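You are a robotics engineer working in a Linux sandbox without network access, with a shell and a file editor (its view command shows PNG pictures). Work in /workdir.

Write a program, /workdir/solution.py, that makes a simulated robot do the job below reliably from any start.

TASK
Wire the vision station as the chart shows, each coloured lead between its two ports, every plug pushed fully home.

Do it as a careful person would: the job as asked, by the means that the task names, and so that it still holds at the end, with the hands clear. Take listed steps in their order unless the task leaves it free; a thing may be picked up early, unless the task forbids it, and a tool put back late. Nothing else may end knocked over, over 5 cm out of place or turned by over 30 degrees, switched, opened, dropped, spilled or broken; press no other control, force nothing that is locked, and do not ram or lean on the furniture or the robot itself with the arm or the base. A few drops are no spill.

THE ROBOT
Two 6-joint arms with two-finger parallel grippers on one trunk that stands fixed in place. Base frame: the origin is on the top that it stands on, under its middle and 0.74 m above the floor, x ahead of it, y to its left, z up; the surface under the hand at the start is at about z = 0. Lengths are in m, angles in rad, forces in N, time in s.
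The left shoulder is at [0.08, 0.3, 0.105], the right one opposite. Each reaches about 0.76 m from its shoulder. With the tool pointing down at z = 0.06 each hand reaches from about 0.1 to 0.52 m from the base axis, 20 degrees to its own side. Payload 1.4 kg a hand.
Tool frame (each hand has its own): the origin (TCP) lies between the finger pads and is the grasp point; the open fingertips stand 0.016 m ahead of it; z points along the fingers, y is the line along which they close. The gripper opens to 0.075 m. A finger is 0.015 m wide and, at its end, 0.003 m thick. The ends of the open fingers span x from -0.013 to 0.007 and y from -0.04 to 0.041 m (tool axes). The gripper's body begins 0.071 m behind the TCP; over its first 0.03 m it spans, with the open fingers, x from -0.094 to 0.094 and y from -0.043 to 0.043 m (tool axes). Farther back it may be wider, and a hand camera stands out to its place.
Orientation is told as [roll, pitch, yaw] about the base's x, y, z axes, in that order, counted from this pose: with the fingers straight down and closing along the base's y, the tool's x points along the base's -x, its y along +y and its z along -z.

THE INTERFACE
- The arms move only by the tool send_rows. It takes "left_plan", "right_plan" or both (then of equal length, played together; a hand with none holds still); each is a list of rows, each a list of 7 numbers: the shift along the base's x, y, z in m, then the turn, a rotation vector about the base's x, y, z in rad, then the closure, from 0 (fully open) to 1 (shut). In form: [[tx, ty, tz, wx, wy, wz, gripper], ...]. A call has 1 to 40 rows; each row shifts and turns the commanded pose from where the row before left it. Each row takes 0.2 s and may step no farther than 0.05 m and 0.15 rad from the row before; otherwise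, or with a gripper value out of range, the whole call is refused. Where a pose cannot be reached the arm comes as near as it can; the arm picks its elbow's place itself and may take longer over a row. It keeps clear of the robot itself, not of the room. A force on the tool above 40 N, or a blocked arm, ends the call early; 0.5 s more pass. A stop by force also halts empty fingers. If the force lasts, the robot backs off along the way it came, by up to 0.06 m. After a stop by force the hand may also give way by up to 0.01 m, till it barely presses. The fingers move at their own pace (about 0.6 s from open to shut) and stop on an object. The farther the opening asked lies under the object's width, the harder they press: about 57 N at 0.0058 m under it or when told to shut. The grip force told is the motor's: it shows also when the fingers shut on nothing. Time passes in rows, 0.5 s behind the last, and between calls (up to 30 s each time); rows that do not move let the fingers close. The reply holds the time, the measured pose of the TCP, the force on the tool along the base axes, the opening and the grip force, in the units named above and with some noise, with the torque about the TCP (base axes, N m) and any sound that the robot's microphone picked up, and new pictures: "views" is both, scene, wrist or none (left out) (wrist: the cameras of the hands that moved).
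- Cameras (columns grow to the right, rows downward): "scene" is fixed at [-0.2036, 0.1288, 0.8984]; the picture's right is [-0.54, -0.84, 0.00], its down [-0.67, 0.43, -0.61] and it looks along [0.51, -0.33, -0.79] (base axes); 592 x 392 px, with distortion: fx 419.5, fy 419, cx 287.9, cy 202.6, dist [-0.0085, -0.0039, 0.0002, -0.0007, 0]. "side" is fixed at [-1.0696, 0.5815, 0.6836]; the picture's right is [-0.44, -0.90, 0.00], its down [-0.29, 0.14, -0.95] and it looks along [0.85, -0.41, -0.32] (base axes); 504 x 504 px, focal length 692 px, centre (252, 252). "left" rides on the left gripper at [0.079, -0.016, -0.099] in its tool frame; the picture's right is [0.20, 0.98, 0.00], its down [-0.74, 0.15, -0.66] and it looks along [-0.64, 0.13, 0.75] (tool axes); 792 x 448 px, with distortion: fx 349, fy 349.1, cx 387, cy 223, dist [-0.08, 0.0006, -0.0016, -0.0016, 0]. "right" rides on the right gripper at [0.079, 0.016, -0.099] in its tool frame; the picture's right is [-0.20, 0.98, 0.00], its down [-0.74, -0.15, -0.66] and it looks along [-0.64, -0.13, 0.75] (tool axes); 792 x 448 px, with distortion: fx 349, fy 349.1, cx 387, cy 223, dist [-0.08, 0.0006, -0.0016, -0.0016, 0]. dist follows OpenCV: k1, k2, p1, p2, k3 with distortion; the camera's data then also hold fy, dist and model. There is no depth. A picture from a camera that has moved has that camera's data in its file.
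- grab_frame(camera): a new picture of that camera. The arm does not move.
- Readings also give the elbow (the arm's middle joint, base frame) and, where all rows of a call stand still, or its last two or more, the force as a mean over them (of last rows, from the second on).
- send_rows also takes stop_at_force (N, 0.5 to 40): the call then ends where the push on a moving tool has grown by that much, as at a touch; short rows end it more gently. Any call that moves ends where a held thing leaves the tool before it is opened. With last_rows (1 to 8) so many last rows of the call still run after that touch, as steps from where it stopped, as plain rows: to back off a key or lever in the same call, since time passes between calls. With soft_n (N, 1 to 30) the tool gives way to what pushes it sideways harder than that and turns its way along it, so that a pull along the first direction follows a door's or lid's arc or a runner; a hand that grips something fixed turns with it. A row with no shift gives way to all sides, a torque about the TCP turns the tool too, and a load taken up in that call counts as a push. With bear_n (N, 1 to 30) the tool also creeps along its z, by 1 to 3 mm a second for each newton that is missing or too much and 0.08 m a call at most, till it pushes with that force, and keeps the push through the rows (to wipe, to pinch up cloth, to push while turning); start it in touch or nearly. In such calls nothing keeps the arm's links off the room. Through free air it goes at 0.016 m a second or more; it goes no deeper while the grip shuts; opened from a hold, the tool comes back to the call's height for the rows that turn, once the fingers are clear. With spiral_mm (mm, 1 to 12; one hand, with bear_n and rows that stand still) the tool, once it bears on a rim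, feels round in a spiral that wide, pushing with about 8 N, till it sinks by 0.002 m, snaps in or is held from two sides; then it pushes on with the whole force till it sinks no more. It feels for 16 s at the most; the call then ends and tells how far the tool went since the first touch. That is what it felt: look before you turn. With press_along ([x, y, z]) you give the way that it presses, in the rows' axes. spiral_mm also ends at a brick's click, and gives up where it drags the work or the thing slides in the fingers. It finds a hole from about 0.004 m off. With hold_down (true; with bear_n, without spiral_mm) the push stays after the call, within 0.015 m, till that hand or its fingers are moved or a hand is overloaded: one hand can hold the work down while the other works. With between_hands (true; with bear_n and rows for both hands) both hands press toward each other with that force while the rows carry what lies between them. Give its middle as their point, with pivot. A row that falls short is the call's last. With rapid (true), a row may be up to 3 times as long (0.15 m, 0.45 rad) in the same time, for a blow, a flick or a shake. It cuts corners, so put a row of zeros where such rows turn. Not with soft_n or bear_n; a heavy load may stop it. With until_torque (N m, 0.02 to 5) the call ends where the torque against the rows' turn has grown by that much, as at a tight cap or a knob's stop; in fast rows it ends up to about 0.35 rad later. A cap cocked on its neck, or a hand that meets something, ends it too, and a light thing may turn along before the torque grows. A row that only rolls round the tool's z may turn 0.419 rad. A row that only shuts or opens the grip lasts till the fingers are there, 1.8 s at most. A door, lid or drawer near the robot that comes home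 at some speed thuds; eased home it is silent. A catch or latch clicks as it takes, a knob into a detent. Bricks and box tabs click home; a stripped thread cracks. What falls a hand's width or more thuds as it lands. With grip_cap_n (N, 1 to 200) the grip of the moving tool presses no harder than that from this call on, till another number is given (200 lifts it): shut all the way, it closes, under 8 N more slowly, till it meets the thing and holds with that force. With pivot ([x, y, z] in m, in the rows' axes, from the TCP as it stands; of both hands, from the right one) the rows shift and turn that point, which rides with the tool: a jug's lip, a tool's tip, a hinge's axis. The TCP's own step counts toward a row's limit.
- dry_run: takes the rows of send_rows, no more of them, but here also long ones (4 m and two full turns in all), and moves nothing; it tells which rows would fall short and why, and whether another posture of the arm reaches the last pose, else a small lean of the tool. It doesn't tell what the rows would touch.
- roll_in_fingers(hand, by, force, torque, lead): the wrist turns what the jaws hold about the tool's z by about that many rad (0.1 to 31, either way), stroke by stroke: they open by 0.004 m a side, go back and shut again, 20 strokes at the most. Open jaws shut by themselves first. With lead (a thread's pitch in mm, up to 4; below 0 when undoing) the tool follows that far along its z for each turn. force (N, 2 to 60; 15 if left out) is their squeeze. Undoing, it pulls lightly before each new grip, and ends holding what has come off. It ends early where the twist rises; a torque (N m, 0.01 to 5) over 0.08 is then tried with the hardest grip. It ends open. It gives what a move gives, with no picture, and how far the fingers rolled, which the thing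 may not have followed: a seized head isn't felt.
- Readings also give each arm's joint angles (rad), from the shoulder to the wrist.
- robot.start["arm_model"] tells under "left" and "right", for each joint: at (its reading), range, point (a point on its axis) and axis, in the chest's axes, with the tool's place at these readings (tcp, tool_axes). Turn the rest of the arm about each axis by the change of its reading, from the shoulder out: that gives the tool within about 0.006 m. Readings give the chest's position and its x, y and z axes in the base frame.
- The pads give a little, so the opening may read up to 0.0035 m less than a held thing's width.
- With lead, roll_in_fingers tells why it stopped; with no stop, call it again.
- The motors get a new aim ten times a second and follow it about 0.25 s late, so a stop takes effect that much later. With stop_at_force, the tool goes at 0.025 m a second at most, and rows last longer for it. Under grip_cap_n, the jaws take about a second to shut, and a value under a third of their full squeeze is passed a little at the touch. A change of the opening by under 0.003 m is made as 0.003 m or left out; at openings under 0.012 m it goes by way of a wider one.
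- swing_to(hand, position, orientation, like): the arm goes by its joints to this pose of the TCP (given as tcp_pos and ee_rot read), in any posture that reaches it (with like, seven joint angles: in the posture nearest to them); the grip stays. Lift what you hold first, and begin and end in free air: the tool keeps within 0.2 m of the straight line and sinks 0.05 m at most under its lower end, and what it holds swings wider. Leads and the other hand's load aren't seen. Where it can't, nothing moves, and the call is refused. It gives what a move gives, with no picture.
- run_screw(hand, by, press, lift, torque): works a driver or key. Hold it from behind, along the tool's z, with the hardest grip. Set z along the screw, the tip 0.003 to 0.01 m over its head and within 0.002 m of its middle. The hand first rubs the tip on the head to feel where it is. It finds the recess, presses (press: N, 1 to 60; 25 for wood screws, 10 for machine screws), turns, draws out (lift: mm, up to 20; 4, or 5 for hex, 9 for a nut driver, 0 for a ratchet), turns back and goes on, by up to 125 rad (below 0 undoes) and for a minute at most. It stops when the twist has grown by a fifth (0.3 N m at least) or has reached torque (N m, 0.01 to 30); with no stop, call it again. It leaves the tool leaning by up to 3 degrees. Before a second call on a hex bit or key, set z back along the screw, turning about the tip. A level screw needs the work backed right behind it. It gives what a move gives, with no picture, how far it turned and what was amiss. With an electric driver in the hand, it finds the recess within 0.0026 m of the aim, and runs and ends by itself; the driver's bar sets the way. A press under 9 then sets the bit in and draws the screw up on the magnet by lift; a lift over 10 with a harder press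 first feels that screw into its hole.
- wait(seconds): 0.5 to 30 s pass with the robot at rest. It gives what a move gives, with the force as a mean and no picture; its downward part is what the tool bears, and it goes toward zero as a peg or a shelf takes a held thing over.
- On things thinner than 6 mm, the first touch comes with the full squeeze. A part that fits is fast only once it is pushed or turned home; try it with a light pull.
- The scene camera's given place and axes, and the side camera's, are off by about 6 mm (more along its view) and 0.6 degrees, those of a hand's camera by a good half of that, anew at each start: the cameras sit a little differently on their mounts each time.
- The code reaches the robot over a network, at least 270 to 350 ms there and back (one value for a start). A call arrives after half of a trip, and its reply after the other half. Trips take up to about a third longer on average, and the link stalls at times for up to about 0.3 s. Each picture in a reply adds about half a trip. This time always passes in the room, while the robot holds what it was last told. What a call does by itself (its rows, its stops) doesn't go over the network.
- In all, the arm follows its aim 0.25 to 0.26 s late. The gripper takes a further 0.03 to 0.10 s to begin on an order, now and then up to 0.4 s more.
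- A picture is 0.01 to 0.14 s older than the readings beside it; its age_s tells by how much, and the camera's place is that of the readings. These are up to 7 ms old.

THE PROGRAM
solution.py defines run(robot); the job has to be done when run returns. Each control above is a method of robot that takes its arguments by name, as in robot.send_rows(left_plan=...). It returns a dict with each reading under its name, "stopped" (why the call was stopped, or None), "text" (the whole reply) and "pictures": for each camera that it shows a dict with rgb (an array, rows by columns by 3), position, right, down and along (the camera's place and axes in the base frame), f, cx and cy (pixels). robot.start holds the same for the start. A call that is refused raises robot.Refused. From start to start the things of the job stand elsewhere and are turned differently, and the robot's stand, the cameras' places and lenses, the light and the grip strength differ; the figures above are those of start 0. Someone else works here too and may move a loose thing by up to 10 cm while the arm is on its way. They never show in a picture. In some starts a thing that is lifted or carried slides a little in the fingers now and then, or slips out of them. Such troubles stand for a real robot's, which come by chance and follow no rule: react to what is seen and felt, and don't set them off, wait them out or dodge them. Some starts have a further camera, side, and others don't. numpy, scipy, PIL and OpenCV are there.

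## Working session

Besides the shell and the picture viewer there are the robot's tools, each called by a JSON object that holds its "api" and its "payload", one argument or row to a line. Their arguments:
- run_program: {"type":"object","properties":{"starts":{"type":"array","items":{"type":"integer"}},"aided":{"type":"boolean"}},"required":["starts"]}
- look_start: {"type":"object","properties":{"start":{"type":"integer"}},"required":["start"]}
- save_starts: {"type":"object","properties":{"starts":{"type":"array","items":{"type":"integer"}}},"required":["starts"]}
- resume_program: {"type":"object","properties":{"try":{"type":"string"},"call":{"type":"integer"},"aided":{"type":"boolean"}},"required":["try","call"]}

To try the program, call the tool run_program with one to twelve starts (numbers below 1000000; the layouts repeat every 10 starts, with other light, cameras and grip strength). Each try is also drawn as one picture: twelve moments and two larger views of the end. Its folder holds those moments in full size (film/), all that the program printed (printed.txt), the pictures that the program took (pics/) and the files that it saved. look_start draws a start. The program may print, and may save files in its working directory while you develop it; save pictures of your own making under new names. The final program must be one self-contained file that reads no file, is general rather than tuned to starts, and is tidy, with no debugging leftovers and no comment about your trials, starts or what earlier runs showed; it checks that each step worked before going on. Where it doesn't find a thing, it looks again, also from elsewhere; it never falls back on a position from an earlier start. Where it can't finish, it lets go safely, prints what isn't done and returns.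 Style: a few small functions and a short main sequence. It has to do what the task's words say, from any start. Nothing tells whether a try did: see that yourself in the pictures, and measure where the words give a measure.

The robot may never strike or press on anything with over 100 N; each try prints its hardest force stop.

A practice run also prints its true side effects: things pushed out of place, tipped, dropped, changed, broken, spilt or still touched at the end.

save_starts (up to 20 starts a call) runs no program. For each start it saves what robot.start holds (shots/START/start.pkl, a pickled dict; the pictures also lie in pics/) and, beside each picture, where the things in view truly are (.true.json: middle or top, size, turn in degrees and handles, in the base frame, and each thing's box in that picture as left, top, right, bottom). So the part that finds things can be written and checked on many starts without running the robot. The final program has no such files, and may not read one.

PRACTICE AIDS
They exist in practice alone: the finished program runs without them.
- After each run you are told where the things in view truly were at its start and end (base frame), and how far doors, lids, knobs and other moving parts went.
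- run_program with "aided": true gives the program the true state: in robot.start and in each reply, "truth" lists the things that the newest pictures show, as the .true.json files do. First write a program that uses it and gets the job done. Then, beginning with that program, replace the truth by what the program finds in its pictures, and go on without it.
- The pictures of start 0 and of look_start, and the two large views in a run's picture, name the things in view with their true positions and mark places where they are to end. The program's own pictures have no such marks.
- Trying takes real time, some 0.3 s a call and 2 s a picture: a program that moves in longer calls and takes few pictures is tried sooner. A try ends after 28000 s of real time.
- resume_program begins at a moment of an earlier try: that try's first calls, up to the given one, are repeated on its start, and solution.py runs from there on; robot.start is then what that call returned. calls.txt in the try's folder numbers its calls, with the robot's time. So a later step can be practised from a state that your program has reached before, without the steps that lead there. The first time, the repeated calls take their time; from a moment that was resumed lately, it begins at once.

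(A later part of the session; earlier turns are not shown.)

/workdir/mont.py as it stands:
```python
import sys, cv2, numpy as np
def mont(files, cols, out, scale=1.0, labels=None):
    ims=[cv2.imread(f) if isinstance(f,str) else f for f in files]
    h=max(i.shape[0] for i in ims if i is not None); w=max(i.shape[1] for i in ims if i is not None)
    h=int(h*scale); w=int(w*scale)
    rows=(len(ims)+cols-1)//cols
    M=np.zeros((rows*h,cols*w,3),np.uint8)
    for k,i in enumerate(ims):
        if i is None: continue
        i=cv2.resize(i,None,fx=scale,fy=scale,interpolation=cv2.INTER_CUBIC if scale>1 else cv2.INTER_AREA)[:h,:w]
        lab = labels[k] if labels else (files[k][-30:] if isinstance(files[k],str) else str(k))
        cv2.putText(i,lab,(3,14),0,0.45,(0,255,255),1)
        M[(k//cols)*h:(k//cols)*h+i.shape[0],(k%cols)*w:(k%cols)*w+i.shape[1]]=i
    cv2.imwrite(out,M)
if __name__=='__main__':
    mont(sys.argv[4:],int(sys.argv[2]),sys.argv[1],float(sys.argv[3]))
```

View /workdir/tmp/a.png

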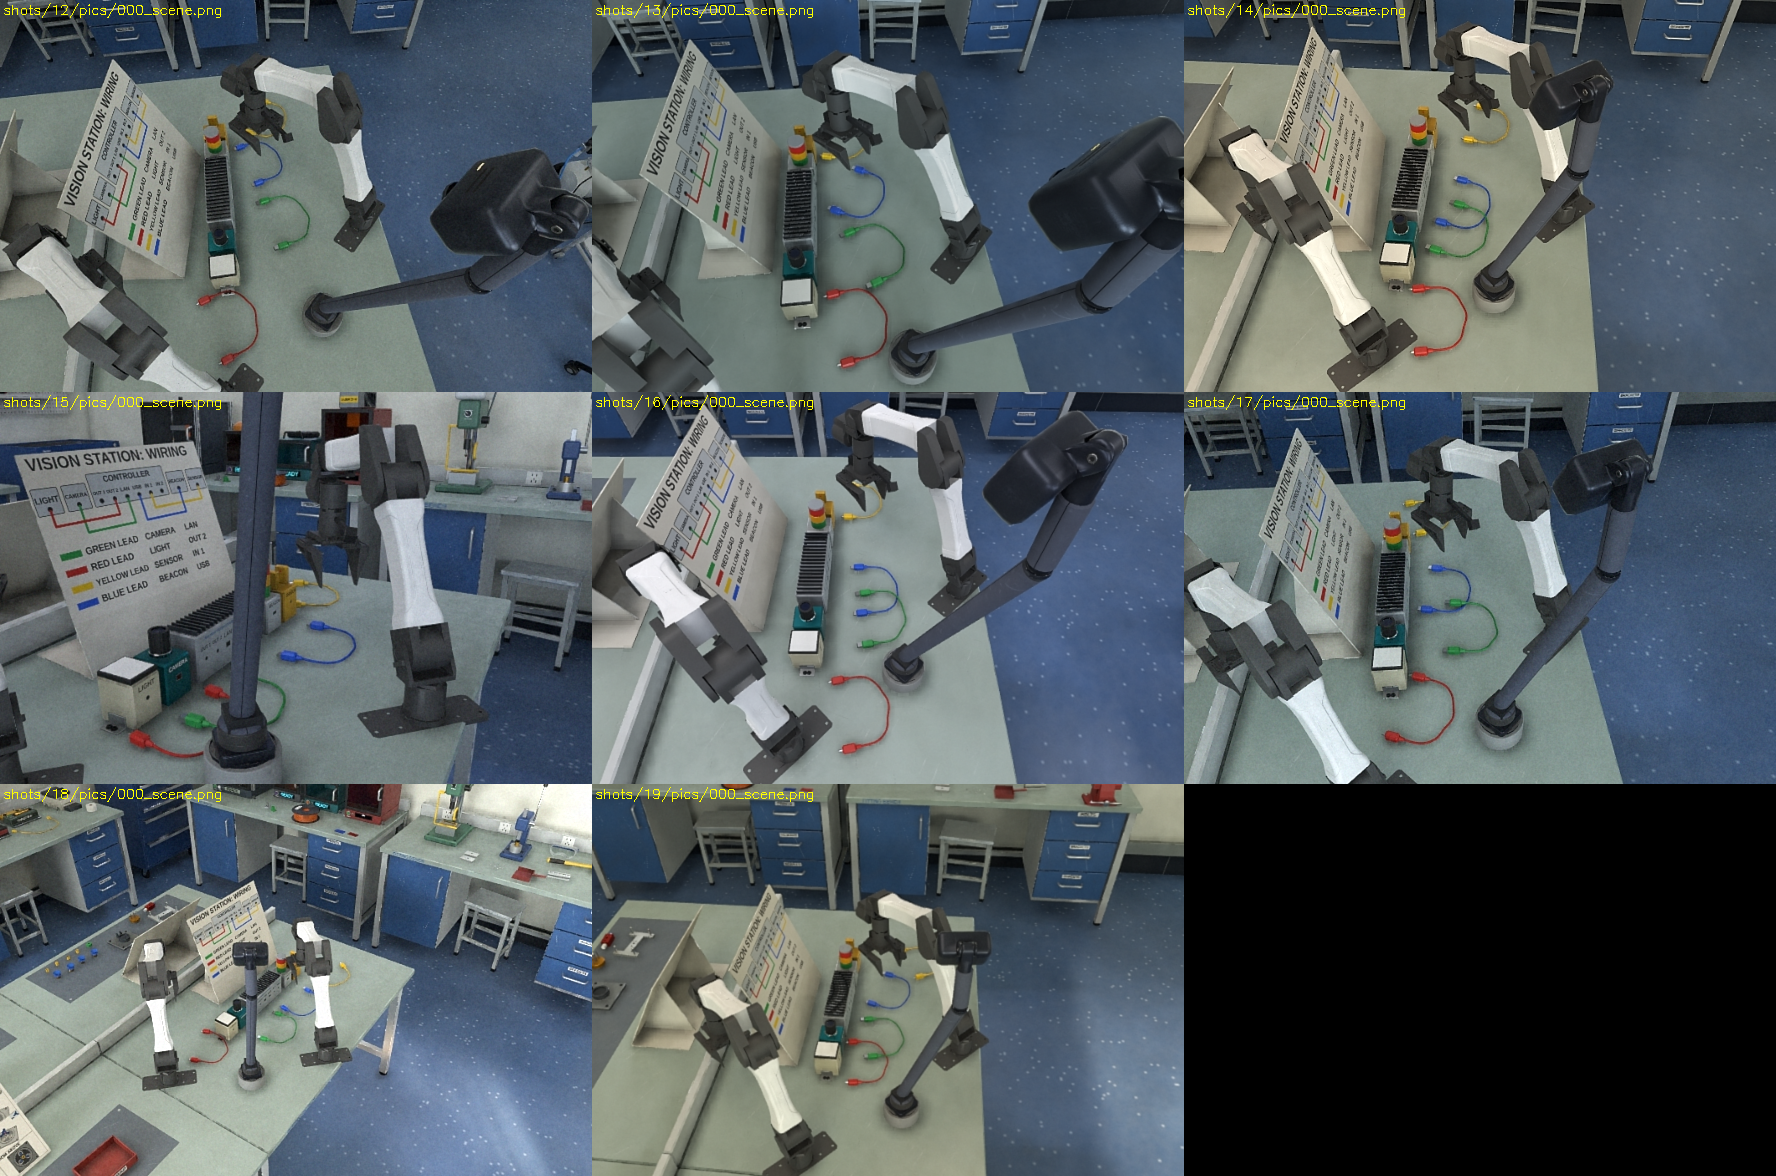

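View /workdir/tmp/b.png

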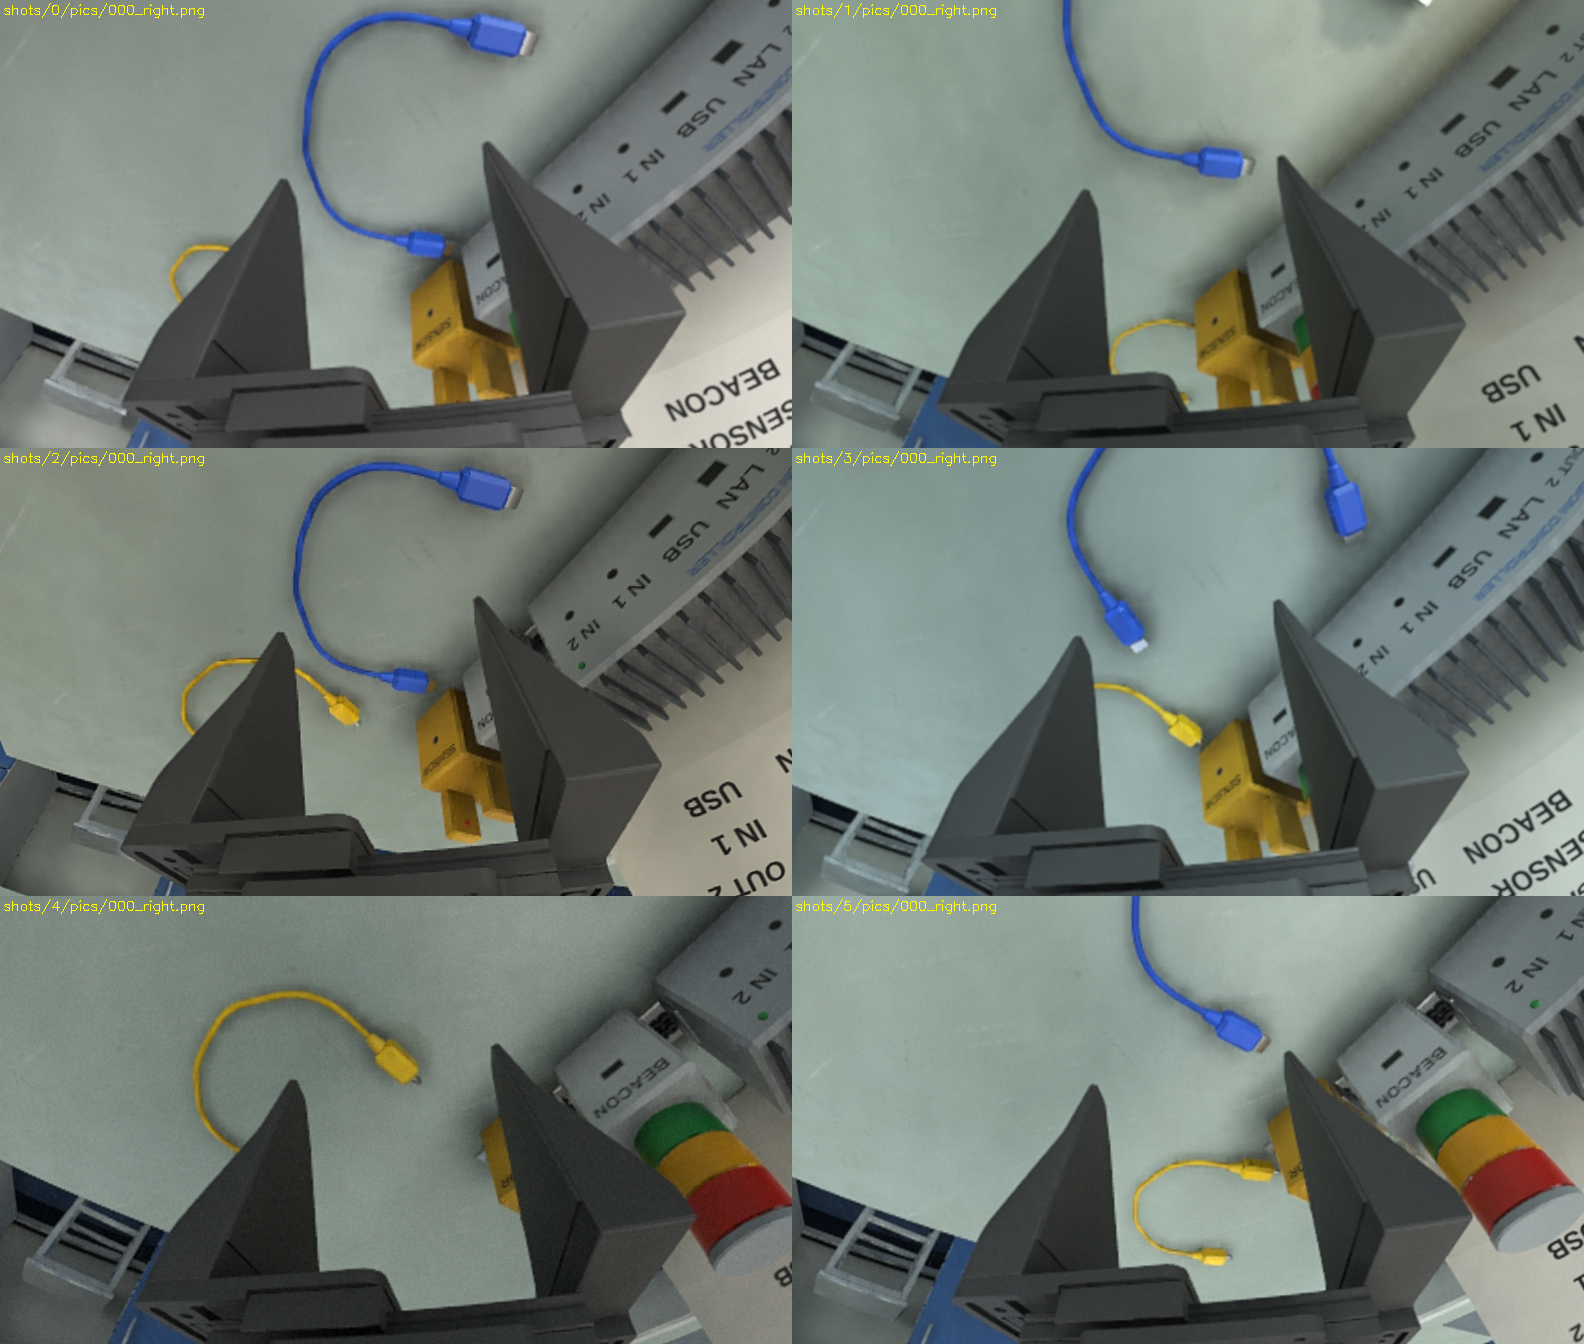

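```bash
cd /workdir
cat > kin.py <<'EOF'
import numpy as np, cv2
from scipy.spatial.transform import Rotation as Rot
R0=np.diag([-1.,1,-1])
def rv(v): return Rot.from_rotvec(v).as_matrix()
def logR(R): return Rot.from_matrix(R).as_rotvec()
def rpy2R(r): return Rot.from_euler('xyz',r).as_matrix()@R0
def R2rpy(R): return Rot.from_matrix(R@R0).as_euler('xyz')
def T_(R,p):
    T=np.eye(4);T[:3,:3]=R;T[:3,3]=p;return T
IDX=[0,1,3,4,5,6]
class Arm:
    def __init__(s,start,hand):
        m=start['arm_model'][hand]; c=np.array(start['chest position'])
        s.q0=np.array(m['at'])[IDX]; s.lim=np.array(m['range'])[IDX]
        s.pt=np.array(m['point'])[IDX]+c; s.ax=np.array(m['axis'])[IDX]; s.ax/=np.linalg.norm(s.ax,axis=1)[:,None]
        s.T0=T_(Rot.from_matrix(np.array(m['tool_axes']).T).as_matrix(),np.array(m['tcp'])+c)
    def fk(s,q,full=False):
        T=np.eye(4);P=[];A=[]
        for i in range(6):
            P.append(T[:3,:3]@s.pt[i]+T[:3,3]);A.append(T[:3,:3]@s.ax[i])
            R=rv(s.ax[i]*(q[i]-s.q0[i]));T=T@T_(R,s.pt[i]-R@s.pt[i])
        T=T@s.T0
        if full: return T,np.array(P),np.array(A)
        return T
    def jac(s,q):
        T,P,A=s.fk(q,True)
        return T,np.vstack([np.cross(A,T[:3,3]-P).T,A.T])
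    def ik(s,Tg,q=None,it=60):
        q=s.q0.copy() if q is None else q.copy()
        for _ in range(it):
            T,J=s.jac(q)
            e=np.r_[Tg[:3,3]-T[:3,3],0.2*logR(Tg[:3,:3]@T[:3,:3].T)]
            if np.linalg.norm(e)<1e-6:break
            J=J*np.r_[1,1,1,.2,.2,.2][:,None]
            d=np.linalg.solve(J.T@J+1e-5*np.eye(6),J.T@e)
            d*=min(1,0.3/max(np.abs(d).max(),1e-9))
            q=np.clip(q+d,s.lim[:,0],s.lim[:,1])
        return q,np.linalg.norm(e)
def tool_R(yaw,tilt):
    return rv([0,0,yaw])@rv([0,-tilt,0])@R0
def K_(p): return np.array([[p['f'],0,p['cx']],[0,p.get('fy',p['f']),p['cy']],[0,0,1.]]),np.array(p.get('dist',[0]*5),float)
def camT(p): return T_(Rot.from_matrix(np.array([p['right'],p['down'],p['along']]).T).as_matrix(),np.array(p['position']))
def ray(p,uv):
    K,D=K_(p);n=cv2.undistortPointsIter(np.array(uv,float).reshape(-1,1,2),K,D,None,None,(3,30,1e-9)).reshape(-1,2)
    return np.c_[n,np.ones(len(n))]
def onplane(p,uv,z,T=None):
    T=camT(p) if T is None else T
    d=ray(p,uv)@T[:3,:3].T
    return T[:3,3]+d*((z-T[2,3])/d[:,2])[:,None]
def proj(p,X,T=None):
    T=camT(p) if T is None else T
    K,D=K_(p);Xc=(np.array(X,float).reshape(-1,3)-T[:3,3])@T[:3,:3]
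    return cv2.projectPoints(Xc,np.zeros(3),np.zeros(3),K,D)[0].reshape(-1,2)
EOF
python3 - <<'EOF'
from kin import *
import pickle
np.set_printoptions(precision=4,suppress=True)
s=pickle.load(open('shots/0/start.pkl','rb'))
a=Arm(s,'right')
print(a.fk(a.q0), rpy2R(s['right_ee_rot']))
p=s['pictures']['right']
print(np.linalg.inv(T_(rpy2R(s['right_ee_rot']),s['right_tcp_pos']))@camT(p))
for z in (0.03,0.04):
    print(onplane(p,[(726,53),(675,103),(623,148),(578,189),(493,262),(430,313)],z))
print(onplane(p,[(493,35),(425,244)],0.008))
print(open('shots/0/pics/000_right.true.json').read()[:900])
T,P,A=a.fk(np.array([0,0,np.pi/2,0,np.pi/2,0]),True);print(T,P,A)
for yaw in (0,0.4,0.8):
  for tilt in (0,0.3,0.5,0.7):
    ok=[]
    for r in np.arange(0.1,0.8,0.02):
        q,e=a.ik(T_(tool_R(yaw,tilt),[0.06+r,-0.3,0.01]))
        if e<1e-4: ok.append(r)
    print(yaw,tilt,min(ok),max(ok))
EOF
```

```text
[[-0.9998  0.0017 -0.0204  0.3984]
 [ 0.0015  0.9999  0.0104 -0.2946]
 [ 0.0205  0.0103 -0.9997  0.12  ]
 [ 0.      0.      0.      1.    ]] [[-0.9998  0.0022 -0.021 ]
 [ 0.002   0.9999  0.011 ]
 [ 0.021   0.011  -0.9997]]
[[-0.2016 -0.739  -0.6428  0.0789]
 [ 0.9795 -0.1525 -0.1319  0.0167]
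 [-0.0005 -0.6562  0.7546 -0.0994]
 [ 0.      0.      0.      1.    ]]
[[ 0.3968 -0.0983  0.03  ]
 [ 0.4233 -0.1236  0.03  ]
 [ 0.4488 -0.1512  0.03  ]
 [ 0.4756 -0.1767  0.03  ]
 [ 0.535  -0.2356  0.03  ]
 [ 0.5911 -0.2933  0.03  ]]
[[ 0.3929 -0.1077  0.04  ]
 [ 0.418  -0.1318  0.04  ]
 [ 0.4422 -0.1578  0.04  ]
 [ 0.4676 -0.1821  0.04  ]
 [ 0.5239 -0.2379  0.04  ]
 [ 0.577  -0.2926  0.04  ]]
[[ 0.3736 -0.2272  0.008 ]
 [ 0.5247 -0.2871  0.008 ]]
{"time_s": 0.0, "things": [{"name": "green lead", "centre": [0.198, -0.113, 0.004], "corners": [[0.205, -0.179, 0.003], [0.261, -0.184, 0.008], [0.235, -0.026, 0.008], [0.184, -0.049, 0.003]], "top_z": 0.008}, {"name": "green plug", "centre": [0.287, -0.18, 0.008], "size": [0.017, 0.016, 0.055], "yaw": -81.0, "tilt": 90, "foot_top_z": [0.0, 0.016], "box": [562, -191, 631, -113]}, {"name": "green plug", "centre": [0.26, -0.022, 0.008], "size": [0.017, 0.016, 0.055], "yaw": -81.0, "tilt": 90, "foot_top_z": [0.0, 0.016]}, {"name": "red lead", "centre": [0.113, 0.071, 0.004], "corners": [[0.126, 0.006, 0.003], [0.182, 0.006, 0.008], [0.142, 0.161, 0.008], [0.092, 0.133, 0.003]], "top_z": 0.008}, {"name": "red plug", "centre": [0.205, 0.012, 0.008], "size": [0.017, 0.016, 0.052], "yaw": -75.0, "tilt": 90, "foot_top_z": [0.0, 0.016]}, {"name": "red plug", "centre": [0.165, 0.167, 0.008], "size
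[[-0.0001  0.0001  1.      0.5652]
 [-0.0001  1.     -0.0001 -0.2999]
 [-1.     -0.0001 -0.0001  0.3848]
 [ 0.      0.      0.      1.    ]] [[ 0.0599 -0.2999  0.0639]
 [ 0.0799 -0.2999  0.1048]
 [ 0.0799 -0.2998  0.3688]
 [ 0.3249 -0.2999  0.4289]
 [ 0.3989 -0.2999  0.4684]
 [ 0.4342 -0.2999  0.4289]] [[ 0.      0.      1.    ]
 [-0.      1.      0.    ]
 [-0.      1.     -0.    ]
 [-0.      1.     -0.    ]
 [-0.0001 -0.     -1.    ]
 [ 1.     -0.     -0.0001]]
0 0 0.1 0.4600000000000001
0 0.3 0.1 0.54
0 0.5 0.1 0.5800000000000001
0 0.7 0.12000000000000001 0.6400000000000001
0.4 0 0.1 0.4600000000000001
0.4 0.3 0.1 0.54
0.4 0.5 0.1 0.5800000000000001
0.4 0.7 0.1 0.6200000000000001
0.8 0 0.1 0.4800000000000001
0.8 0.3 0.1 0.5200000000000001
0.8 0.5 0.1 0.56
0.8 0.7 0.1 0.6000000000000001
```

```bash
cd /workdir; cat > dev.py <<'EOF'
import sys,pickle,os,time
sys.path.insert(0,'/workdir')
from kin import *
np.set_printoptions(precision=4,suppress=True,linewidth=200)
class Dev:
    def __init__(s,robot,hand='right'):
        s.r=robot;s.h=hand;s.last=robot.start;s.log=[]
        s.cmd=s.pose();s.grip=0.
    def pose(s,rep=None):
        rep=rep or s.last
        return T_(rpy2R(rep[s.h+'_ee_rot']),rep[s.h+'_tcp_pos'])
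    def q(s): return np.array(s.last[s.h+'_joint angles'])[IDX]
    def rows(s,rows,tag='',**kw):
        rep=s.r.send_rows(**{s.h+'_plan':[[float(x) for x in r] for r in rows]},**kw)
        for r in rows: s.cmd=T_(rv(r[3:6])@s.cmd[:3,:3],s.cmd[:3,3]+r[:3])
        s.last=rep;s.log.append(dict(tag=tag,cmd=s.cmd.copy(),rep=rep,kw=kw,rows=rows))
        T=s.pose()
        print(len(s.log)-1,tag,'t',rep['clock'],'p',T[:3,3],'err mm',np.round((T[:3,3]-s.cmd[:3,3])*1e3,1),'deg',np.round(np.degrees(logR(T[:3,:3]@s.cmd[:3,:3].T)),1),'F',rep[s.h+'_wrist_force'],'w',rep[s.h+'_width'],rep['stopped'])
        return rep
    def go(s,T,grip=None,step=0.03,still=0,tag='',**kw):
        if grip is not None: s.grip=grip
        d=T[:3,3]-s.cmd[:3,3];w=logR(T[:3,:3]@s.cmd[:3,:3].T)
        n=int(max(1,np.ceil(np.linalg.norm(d)/step),np.ceil(np.linalg.norm(w)/0.12)))
        return s.rows([np.r_[d/n,w/n,s.grip]]*n+[np.r_[np.zeros(6),s.grip]]*still,tag=tag,**kw)
    def save(s): pickle.dump(dict(start=s.r.start,log=s.log),open('log.pkl','wb'))
EOF
cat > solution.py <<'EOF'
import sys,os
sys.path.insert(0,'/workdir')
from dev import *
def run(robot):
    print(os.getcwd())
    d=Dev(robot)
    L=np.array([0.395,-0.103,0]);n=np.array([.707,.707,0]);u=np.array([.707,-.707,0]);z=np.array([0,0,1.])
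    d.go(T_(tool_R(0,0),[0.36,-0.3,0.18]))
    try:
        for (a,b,h,yaw,tilt) in [(0.05,0.12,0.2,0.785,0.1),(0.2,0.09,0.09,0.785,0.5),(0.12,0.09,0.09,0.785,0.5),(0.04,0.09,0.09,0.785,0.5),(-0.04,0.09,0.09,0.785,0.5),(-0.12,0.09,0.09,0.785,0.5),(-0.2,0.07,0.09,0.785,0.5),
            (-0.18,0.05,0.06,0.785,0.5),(-0.12,0.05,0.06,0.785,0.5),(-0.04,0.05,0.06,0.785,0.5),(0.04,0.05,0.06,0.785,0.5),(0.12,0.05,0.06,0.785,0.5),(0.2,0.05,0.06,0.785,0.5),(0.26,0.05,0.06,0.785,0.5),
            (0.2,0.14,0.15,0.6,0.3),(0.05,0.15,0.15,0.785,0.3),(-0.1,0.12,0.15,1.0,0.3)]:
            rep=d.go(T_(tool_R(yaw,tilt),L+a*u-b*n+h*z),views='wrist',still=1)
        print(rep['text'])
        d.go(d.cmd,grip=1,views='wrist',still=3)
        d.go(d.cmd,grip=0.77,views='both',still=3)
        print(d.last['text'])
    finally:
        d.save()
EOF
```

```text
(no output)
```

{"api": "run_program", "payload": {
  "starts": [0],
  "aided": true
}}

```text
start 0: the program ran to its end; ended at 40 s after 20 calls; force stops 1, the hardest at 42 N; side effects: none; picture: runs/002_start0/film.png
truly, at the start (base frame, m): green lead middle [0.198, -0.113, 0.004]; green plug middle [0.287, -0.18, 0.008], turned -81.0 degrees; green plug middle [0.26, -0.022, 0.008], turned -81.0 degrees; red lead middle [0.113, 0.071, 0.004]; red plug middle [0.205, 0.012, 0.008], turned -75.0 degrees; red plug middle [0.165, 0.167, 0.008], turned -75.0 degrees; yellow lead middle [0.563, -0.522, 0.004]; yellow plug middle [0.517, -0.423, 0.008], turned -22.0 degrees; yellow plug middle [0.665, -0.483, 0.008], turned -22.0 degrees; blue lead middle [0.425, -0.33, 0.004]; blue plug middle [0.379, -0.231, 0.008], turned -22.0 degrees; blue plug middle [0.527, -0.292, 0.008], turned -22.0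 degrees; wiring chart middle [0.617, -0.042, 0.191], turned -55.0 degrees; leaflet middle [0.821, 0.284, 0.133], turned 135.0 degrees
truly, at the end (base frame, m): green lead middle [0.198, -0.113, 0.004]; green plug middle [0.287, -0.18, 0.008], turned -81.0 degrees; green plug middle [0.26, -0.022, 0.008], turned -81.0 degrees; red lead middle [0.113, 0.071, 0.004]; red plug middle [0.205, 0.012, 0.008], turned -75.0 degrees; red plug middle [0.165, 0.167, 0.008], turned -75.0 degrees; yellow lead middle [0.563, -0.522, 0.004]; yellow plug middle [0.517, -0.423, 0.008], turned -22.0 degrees; yellow plug middle [0.665, -0.483, 0.008], turned -22.0 degrees; blue lead middle [0.425, -0.33, 0.004]; blue plug middle [0.379, -0.231, 0.008], turned -22.0 degrees; blue plug middle [0.527, -0.292, 0.008], turned -22.0 degrees; wiring chart middle [0.617, -0.042, 0.191], turned -55.0 degrees; leaflet middle [0.821, 0.284, 0.133], turned 135.0 degrees
13.5] F [3.6, -0.5, 0.1] w 0.072 stopped in row 2 (right hand): the force on the tool passed its limit at 42 N (the readings are from after the stop); the commanded pose is now the measured one
15  t 30.2 p [ 0.3235 -0.2456  0.1562] err mm [-113.9   97.8    6.2] deg [12.1 14.2  9.6] F [2.5, -0.3, 1.2] w 0.0749 None
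16  t 32.7 p [ 0.2057 -0.1488  0.1603] err mm [-118.6   95.6   10.3] deg [ 9.  17.1  9.1] F [0.0, -0.8, -0.4] w 0.0749 None
17  t 35.2 p [ 0.1198 -0.0275  0.1586] err mm [-119.7   89.6    8.6] deg [ 4.7 18.7  8.9] F [-0.2, -2.2, -0.6] w 0.0749 None
clock: 35.2
left_tcp_pos: [0.3977, 0.2932, 0.115]
left_ee_rot: [-0.014, 0.011, 0.0]
left_wrist_force: [-1.0, 0.9, 0.2]
left_torque: [-0.02, 0.0, 0.05]
left_width: 0.0749
left_finger_force: 0.1
left_joint angles: [0.012, 0.438, 0.0, 1.33, 1.384, 1.557, 0.012]
left_elbow: [0.1921, 0.298, 0.3439]
right_tcp_pos: [0.1198, -0.0275, 0.1586]
right_ee_rot: [0.333, -0.204, 1.073]
right_wrist_force: [-0.2, -2.2, -0.6]
right_torque: [0.0, 0.01, 0.02]
right_width: 0.0749
right_finger_force: 0.1
right_joint angles: [1.155, -0.03, 0.0, 1.744, 1.197, 1.257, 0.086]
right_elbow: [0.065, -0.2891, 0.3689]
right joints allow a turn about the tool's z of: [2.094, -2.269]
chest position: [-0.0001, 0.0001, 0.1048]
chest axes: [[1.0, 0.0, 0.0], [0.0, 1.0, 0.0], [0.0, 0.0, 1.0]]
stops so far: 1, the hardest at 42 N
18  t 37.4 p [ 0.1198 -0.0268  0.1582] err mm [-119.7   90.3    8.2] deg [ 4.5 18.5  8.9] F [-0.7, -2.1, -1.5] w 0.0 None
19  t 39.5 p [ 0.1198 -0.0265  0.1581] err mm [-119.7   90.6    8.1] deg [ 4.5 18.5  9. ] F [-1.2, -2.1, -0.7] w 0.0169 None
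clock: 39.5
left_tcp_pos: [0.3977, 0.2932, 0.115]
left_ee_rot: [-0.014, 0.011, 0.0]
left_wrist_force: [-1.1, -1.0, -0.1]
left_mean force: [0.04, -0.15, 0.07]
left_torque: [-0.03, -0.06, 0.01]
left_width: 0.0749
left_finger_force: 0.0
left_joint angles: [0.012, 0.438, 0.0, 1.33, 1.384, 1.557, 0.012]
left_elbow: [0.1921, 0.298, 0.3439]
right_tcp_pos: [0.1198, -0.0265, 0.1581]
right_ee_rot: [0.328, -0.202, 1.077]
right_wrist_force: [-1.2, -2.1, -0.7]
right_mean force: [-0.84, -2.26, -1.24]
right_torque: [-0.02, -0.01, -0.02]
right_width: 0.0169
right_finger_force: 0.0
right_joint angles: [1.161, -0.024, 0.0, 1.74, 1.197, 1.26, 0.086]
right_elbow: [0.0652, -0.2881, 0.3691]
right joints allow a turn about the tool's z of: [2.094, -2.269]
chest position: [-0.0001, 0.0001, 0.1048]
chest axes: [[1.0, 0.0, 0.0], [0.0, 1.0, 0.0], [0.0, 0.0, 1.0]]
stops so far: 1, the hardest at 42 N
```

```bash
cd /workdir; ls runs/002_start0 runs/002_start0/pics; head -17 runs/002_start0/printed.txt; cat runs/002_start0/calls.txt | cut -c1-200 | head -5; python3 mont.py tmp/a.png 2 1 $(ls runs/002_start0/pics/*right.png | sed -n 2,9p); python3 mont.py tmp/b.png 2 1 $(ls runs/002_start0/pics/*right.png | sed -n 10,17p)
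```

```text
runs/002_start0:
calls.txt
film
film.png
log.pkl
pics
printed.txt
solution.py

runs/002_start0/pics:
000_left.json
000_left.png
000_right.json
000_right.png
000_scene.json
000_scene.png
000_side.json
000_side.png
002_right.json
002_right.png
003_right.json
003_right.png
005_right.json
005_right.png
006_right.json
006_right.png
007_right.json
007_right.png
009_right.json
009_right.png
010_right.json
010_right.png
011_right.json
011_right.png
013_right.json
013_right.png
014_right.json
014_right.png
015_right.json
015_right.png
017_right.json
017_right.png
018_right.json
018_right.png
019_right.json
019_right.png
021_right.json
021_right.png
022_right.json
022_right.png
023_right.json
023_right.png
025_right.json
025_right.png
026_right.json
026_right.png
026_scene.json
026_scene.png
/workdir/runs/002_start0
0  t 1.4 p [ 0.3708 -0.2956  0.1581] err mm [ 10.8   4.4 -21.9] deg [ 0.5  1.  -0.1] F [0.4, 0.3, 0.3] w 0.0749 None
1  t 3.8 p [ 0.3553 -0.2244  0.1824] err mm [  9.8  -1.2 -17.6] deg [-0.6  0.9 -0.8] F [1.5, -0.3, 0.5] w 0.0749 None
2  t 6.5 p [ 0.4814 -0.3067  0.082 ] err mm [ 8.6  1.3 -8. ] deg [-0.4 -0.3 -0.5] F [-1.5, 1.0, 0.6] w 0.0749 None
3  t 8.3 p [ 0.4247 -0.25    0.0722] err mm [  8.5   1.5 -17.8] deg [0.3 0.8 0.3] F [2.1, -0.4, 0.5] w 0.0749 None
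4  t 10.2 p [ 0.3689 -0.1936  0.0737] err mm [  9.2   1.3 -16.3] deg [0.2 0.8 0.3] F [3.0, 0.8, 1.4] w 0.0749 None
5  t 12.1 p [ 0.3117 -0.1371  0.0729] err mm [  8.6   1.3 -17.1] deg [-0.1  0.8  0.3] F [1.8, 0.0, 0.8] w 0.0749 None
6  t 13.9 p [ 0.2551 -0.0808  0.0732] err mm [  8.6   1.  -16.8] deg [-0.3  0.7  0.3] F [0.9, 1.6, 0.6] w 0.0749 None
7  t 15.8 p [ 0.212  -0.0113  0.0746] err mm [  7.9  -0.2 -15.4] deg [0.2 0.3 0.3] F [-0.3, -2.8, -0.9] w 0.0749 None
8  t 17.4 p [ 0.2408 -0.0071  0.0514] err mm [ 8.4  4.  -8.6] deg [ 0.3 -0.6 -0.3] F [-0.9, 0.1, 0.9] w 0.0749 None
9  t 19.1 p [ 0.282  -0.0515  0.0438] err mm [  7.2   2.  -16.2] deg [-0.8  0.2 -0.2] F [1.5, 1.4, 0.5] w 0.0749 None
10  t 21.0 p [ 0.3369 -0.1089  0.0456] err mm [  5.5   1.2 -14.4] deg [-0.3 -0.1 -0.2] F [-1.8, -1.6, -0.2] w 0.0749 None
11  t 22.8 p [ 0.3956 -0.1647  0.046 ] err mm [  7.7   1.9 -14. ] deg [-0.2 -0.7 -0.2] F [-1.9, -0.1, -0.5] w 0.0749 None
12  t 24.7 p [ 0.4406 -0.2122  0.0487] err mm [ -3.9  11.  -11.3] deg [0.3 1.  1.8] F [-7.1, 2.2, 0.9] w 0.0746 None
13  t 26.5 p [ 0.4268 -0.2252  0.0659] err mm [-74.2  54.5   5.9] deg [ 6.2 13.1 11.1] F [-29.3, 9.1, 10.1] w 0.0723 None
14  t 27.9 p [ 0.4037 -0.2247  0.0684] err mm [-139.8   97.5    8.4] deg [ 9.5 20.8 13.5] F [3.6, -0.5, 0.1] w 0.072 stopped in row 2 (right hand): the force on the tool passed its limit at 42 N (the readings are from after the stop); the commanded pose is now the measured one
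15  t 30.2 p [ 0.3235 -0.2456  0.1562] err mm [-113.9   97.8    6.2] deg [12.1 14.2  9.6] F [2.5, -0.3, 1.2] w 0.0749 None
1 1.4 s send_rows
2 3.8 s send_rows
3 6.5 s send_rows
4 8.3 s send_rows
5 10.2 s send_rows
```

View /workdir/tmp/a.png

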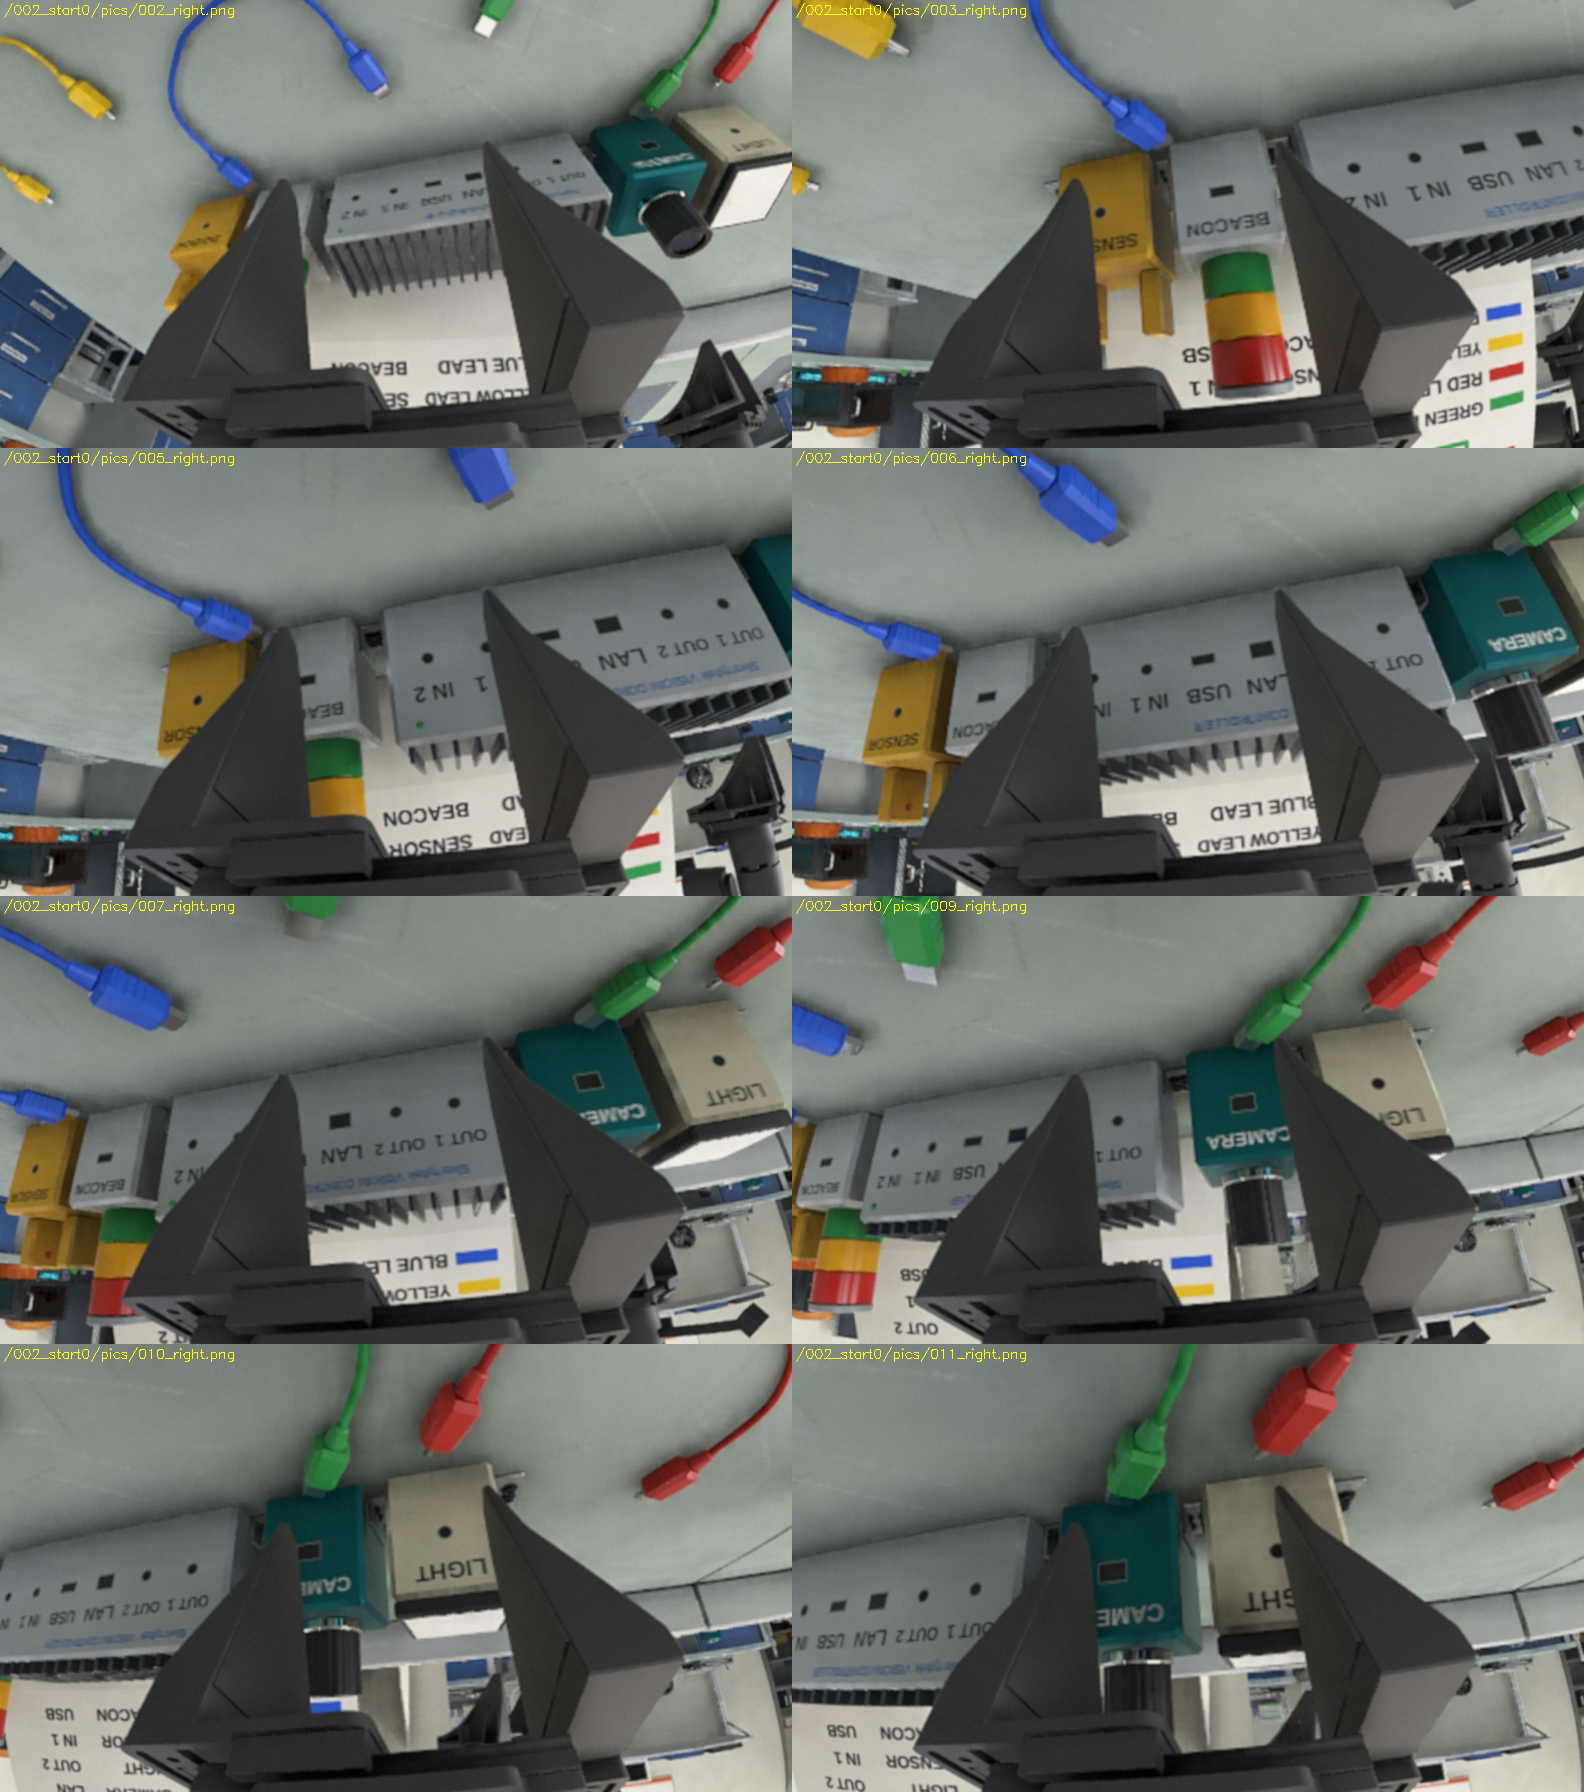

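View /workdir/tmp/b.png

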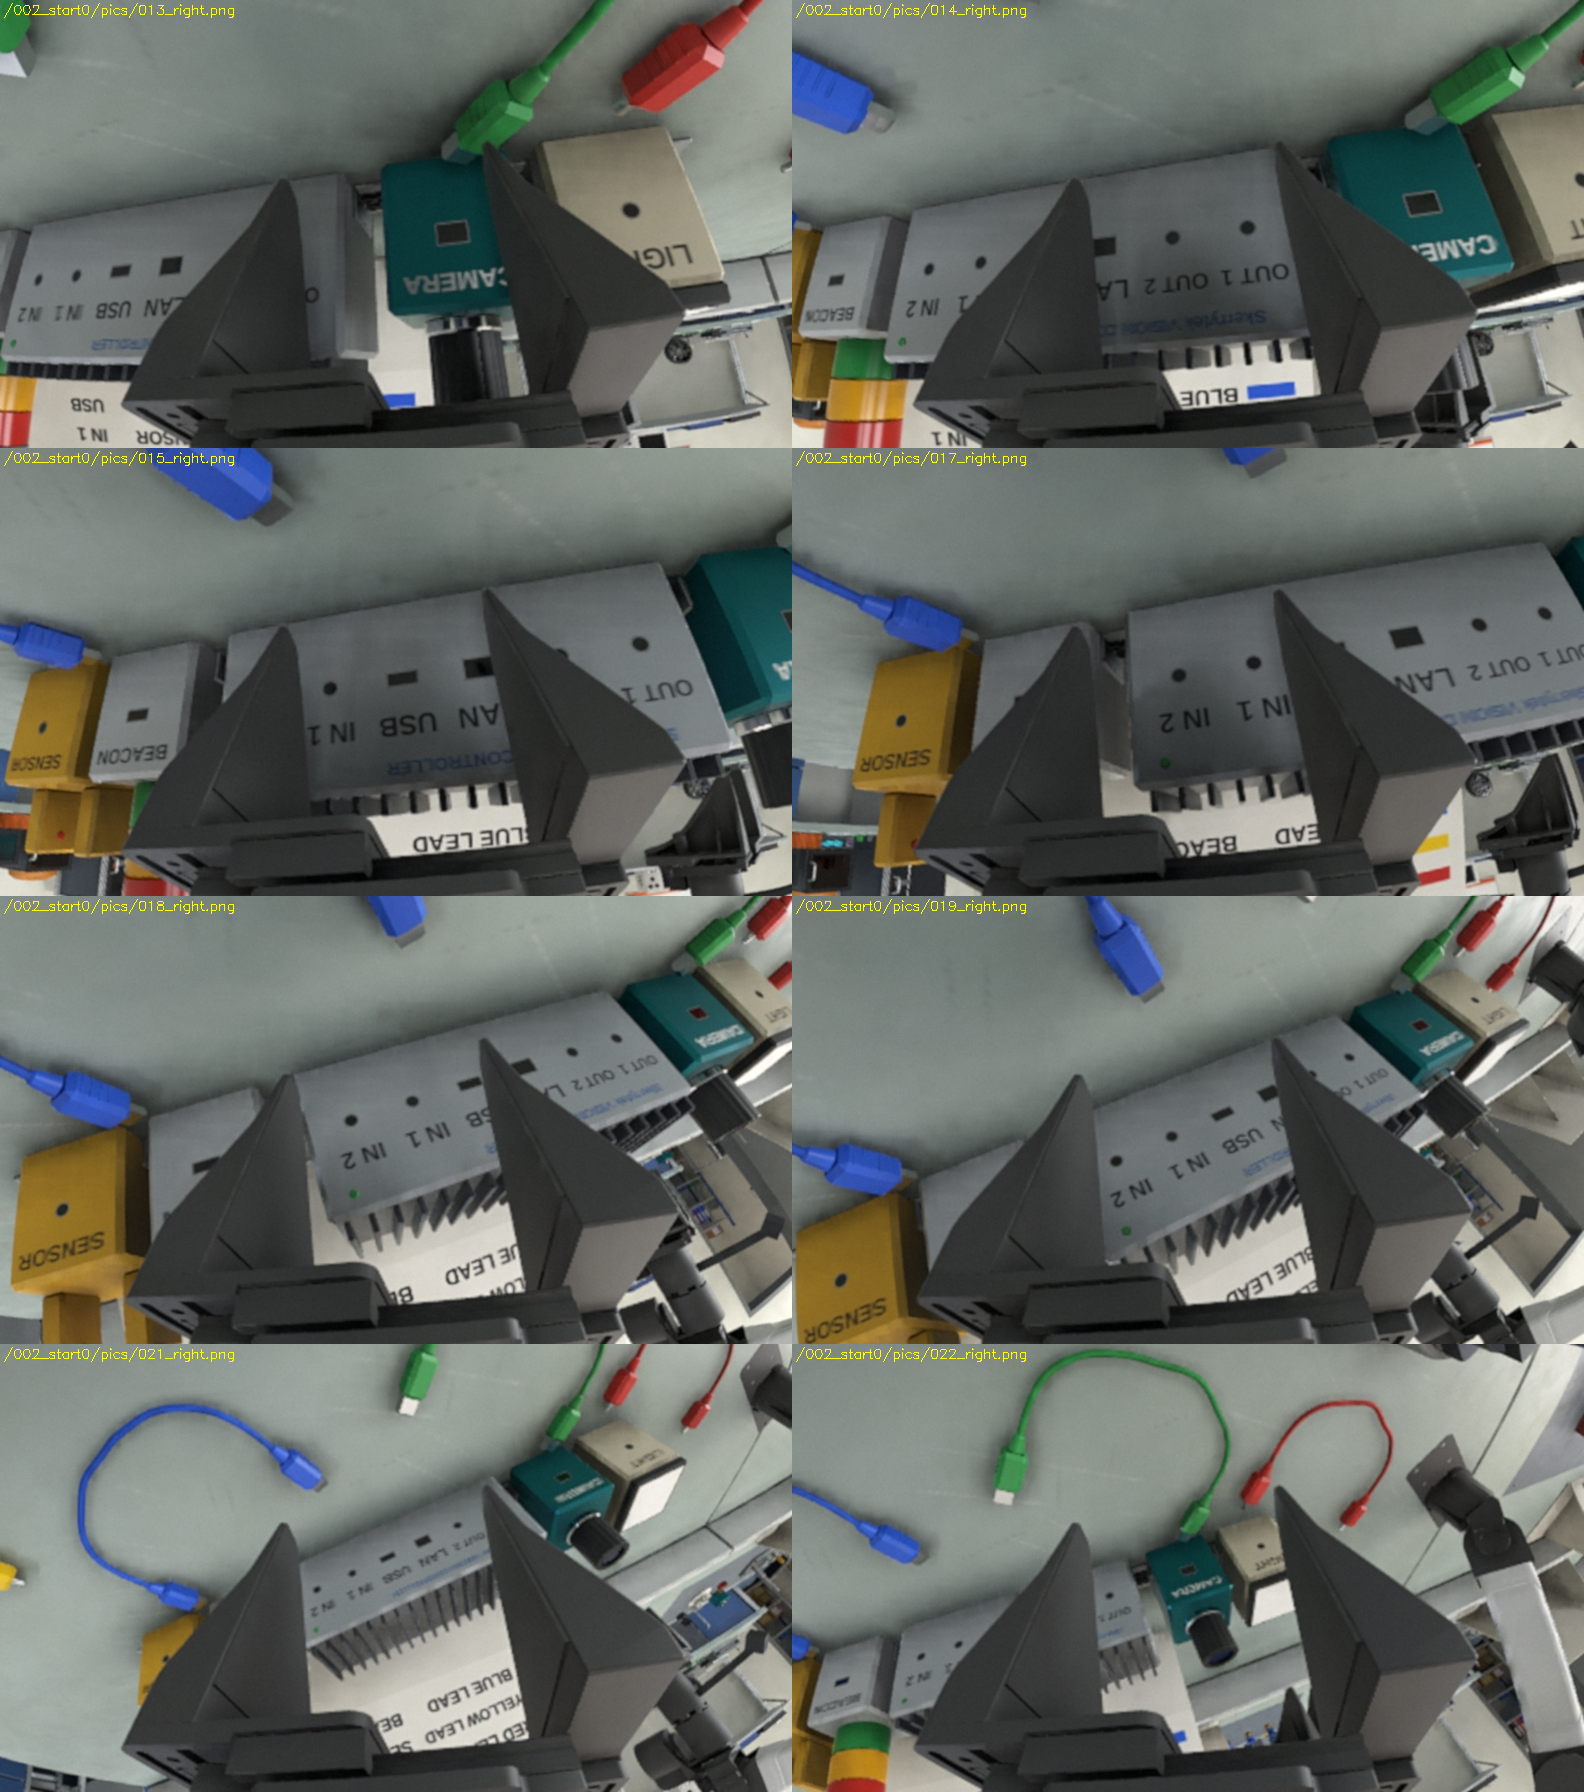

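```bash
cd /workdir; ls runs/002_start0/film; python3 -c "
import cv2,glob
for f in sorted(glob.glob('runs/002_start0/film/*'))[:2]+['runs/002_start0/film.png']: print(f,cv2.imread(f).shape)"
```

```text
00_0s.png
01_6s.png
02_6s.png
03_12s.png
04_17s.png
05_23s.png
06_23s.png
07_28s.png
08_35s.png
09_39s.png
10_39s.png
11_40s.png
runs/002_start0/film/00_0s.png (400, 640, 3)
runs/002_start0/film/01_6s.png (400, 640, 3)
runs/002_start0/film.png (1000, 1280, 3)
```

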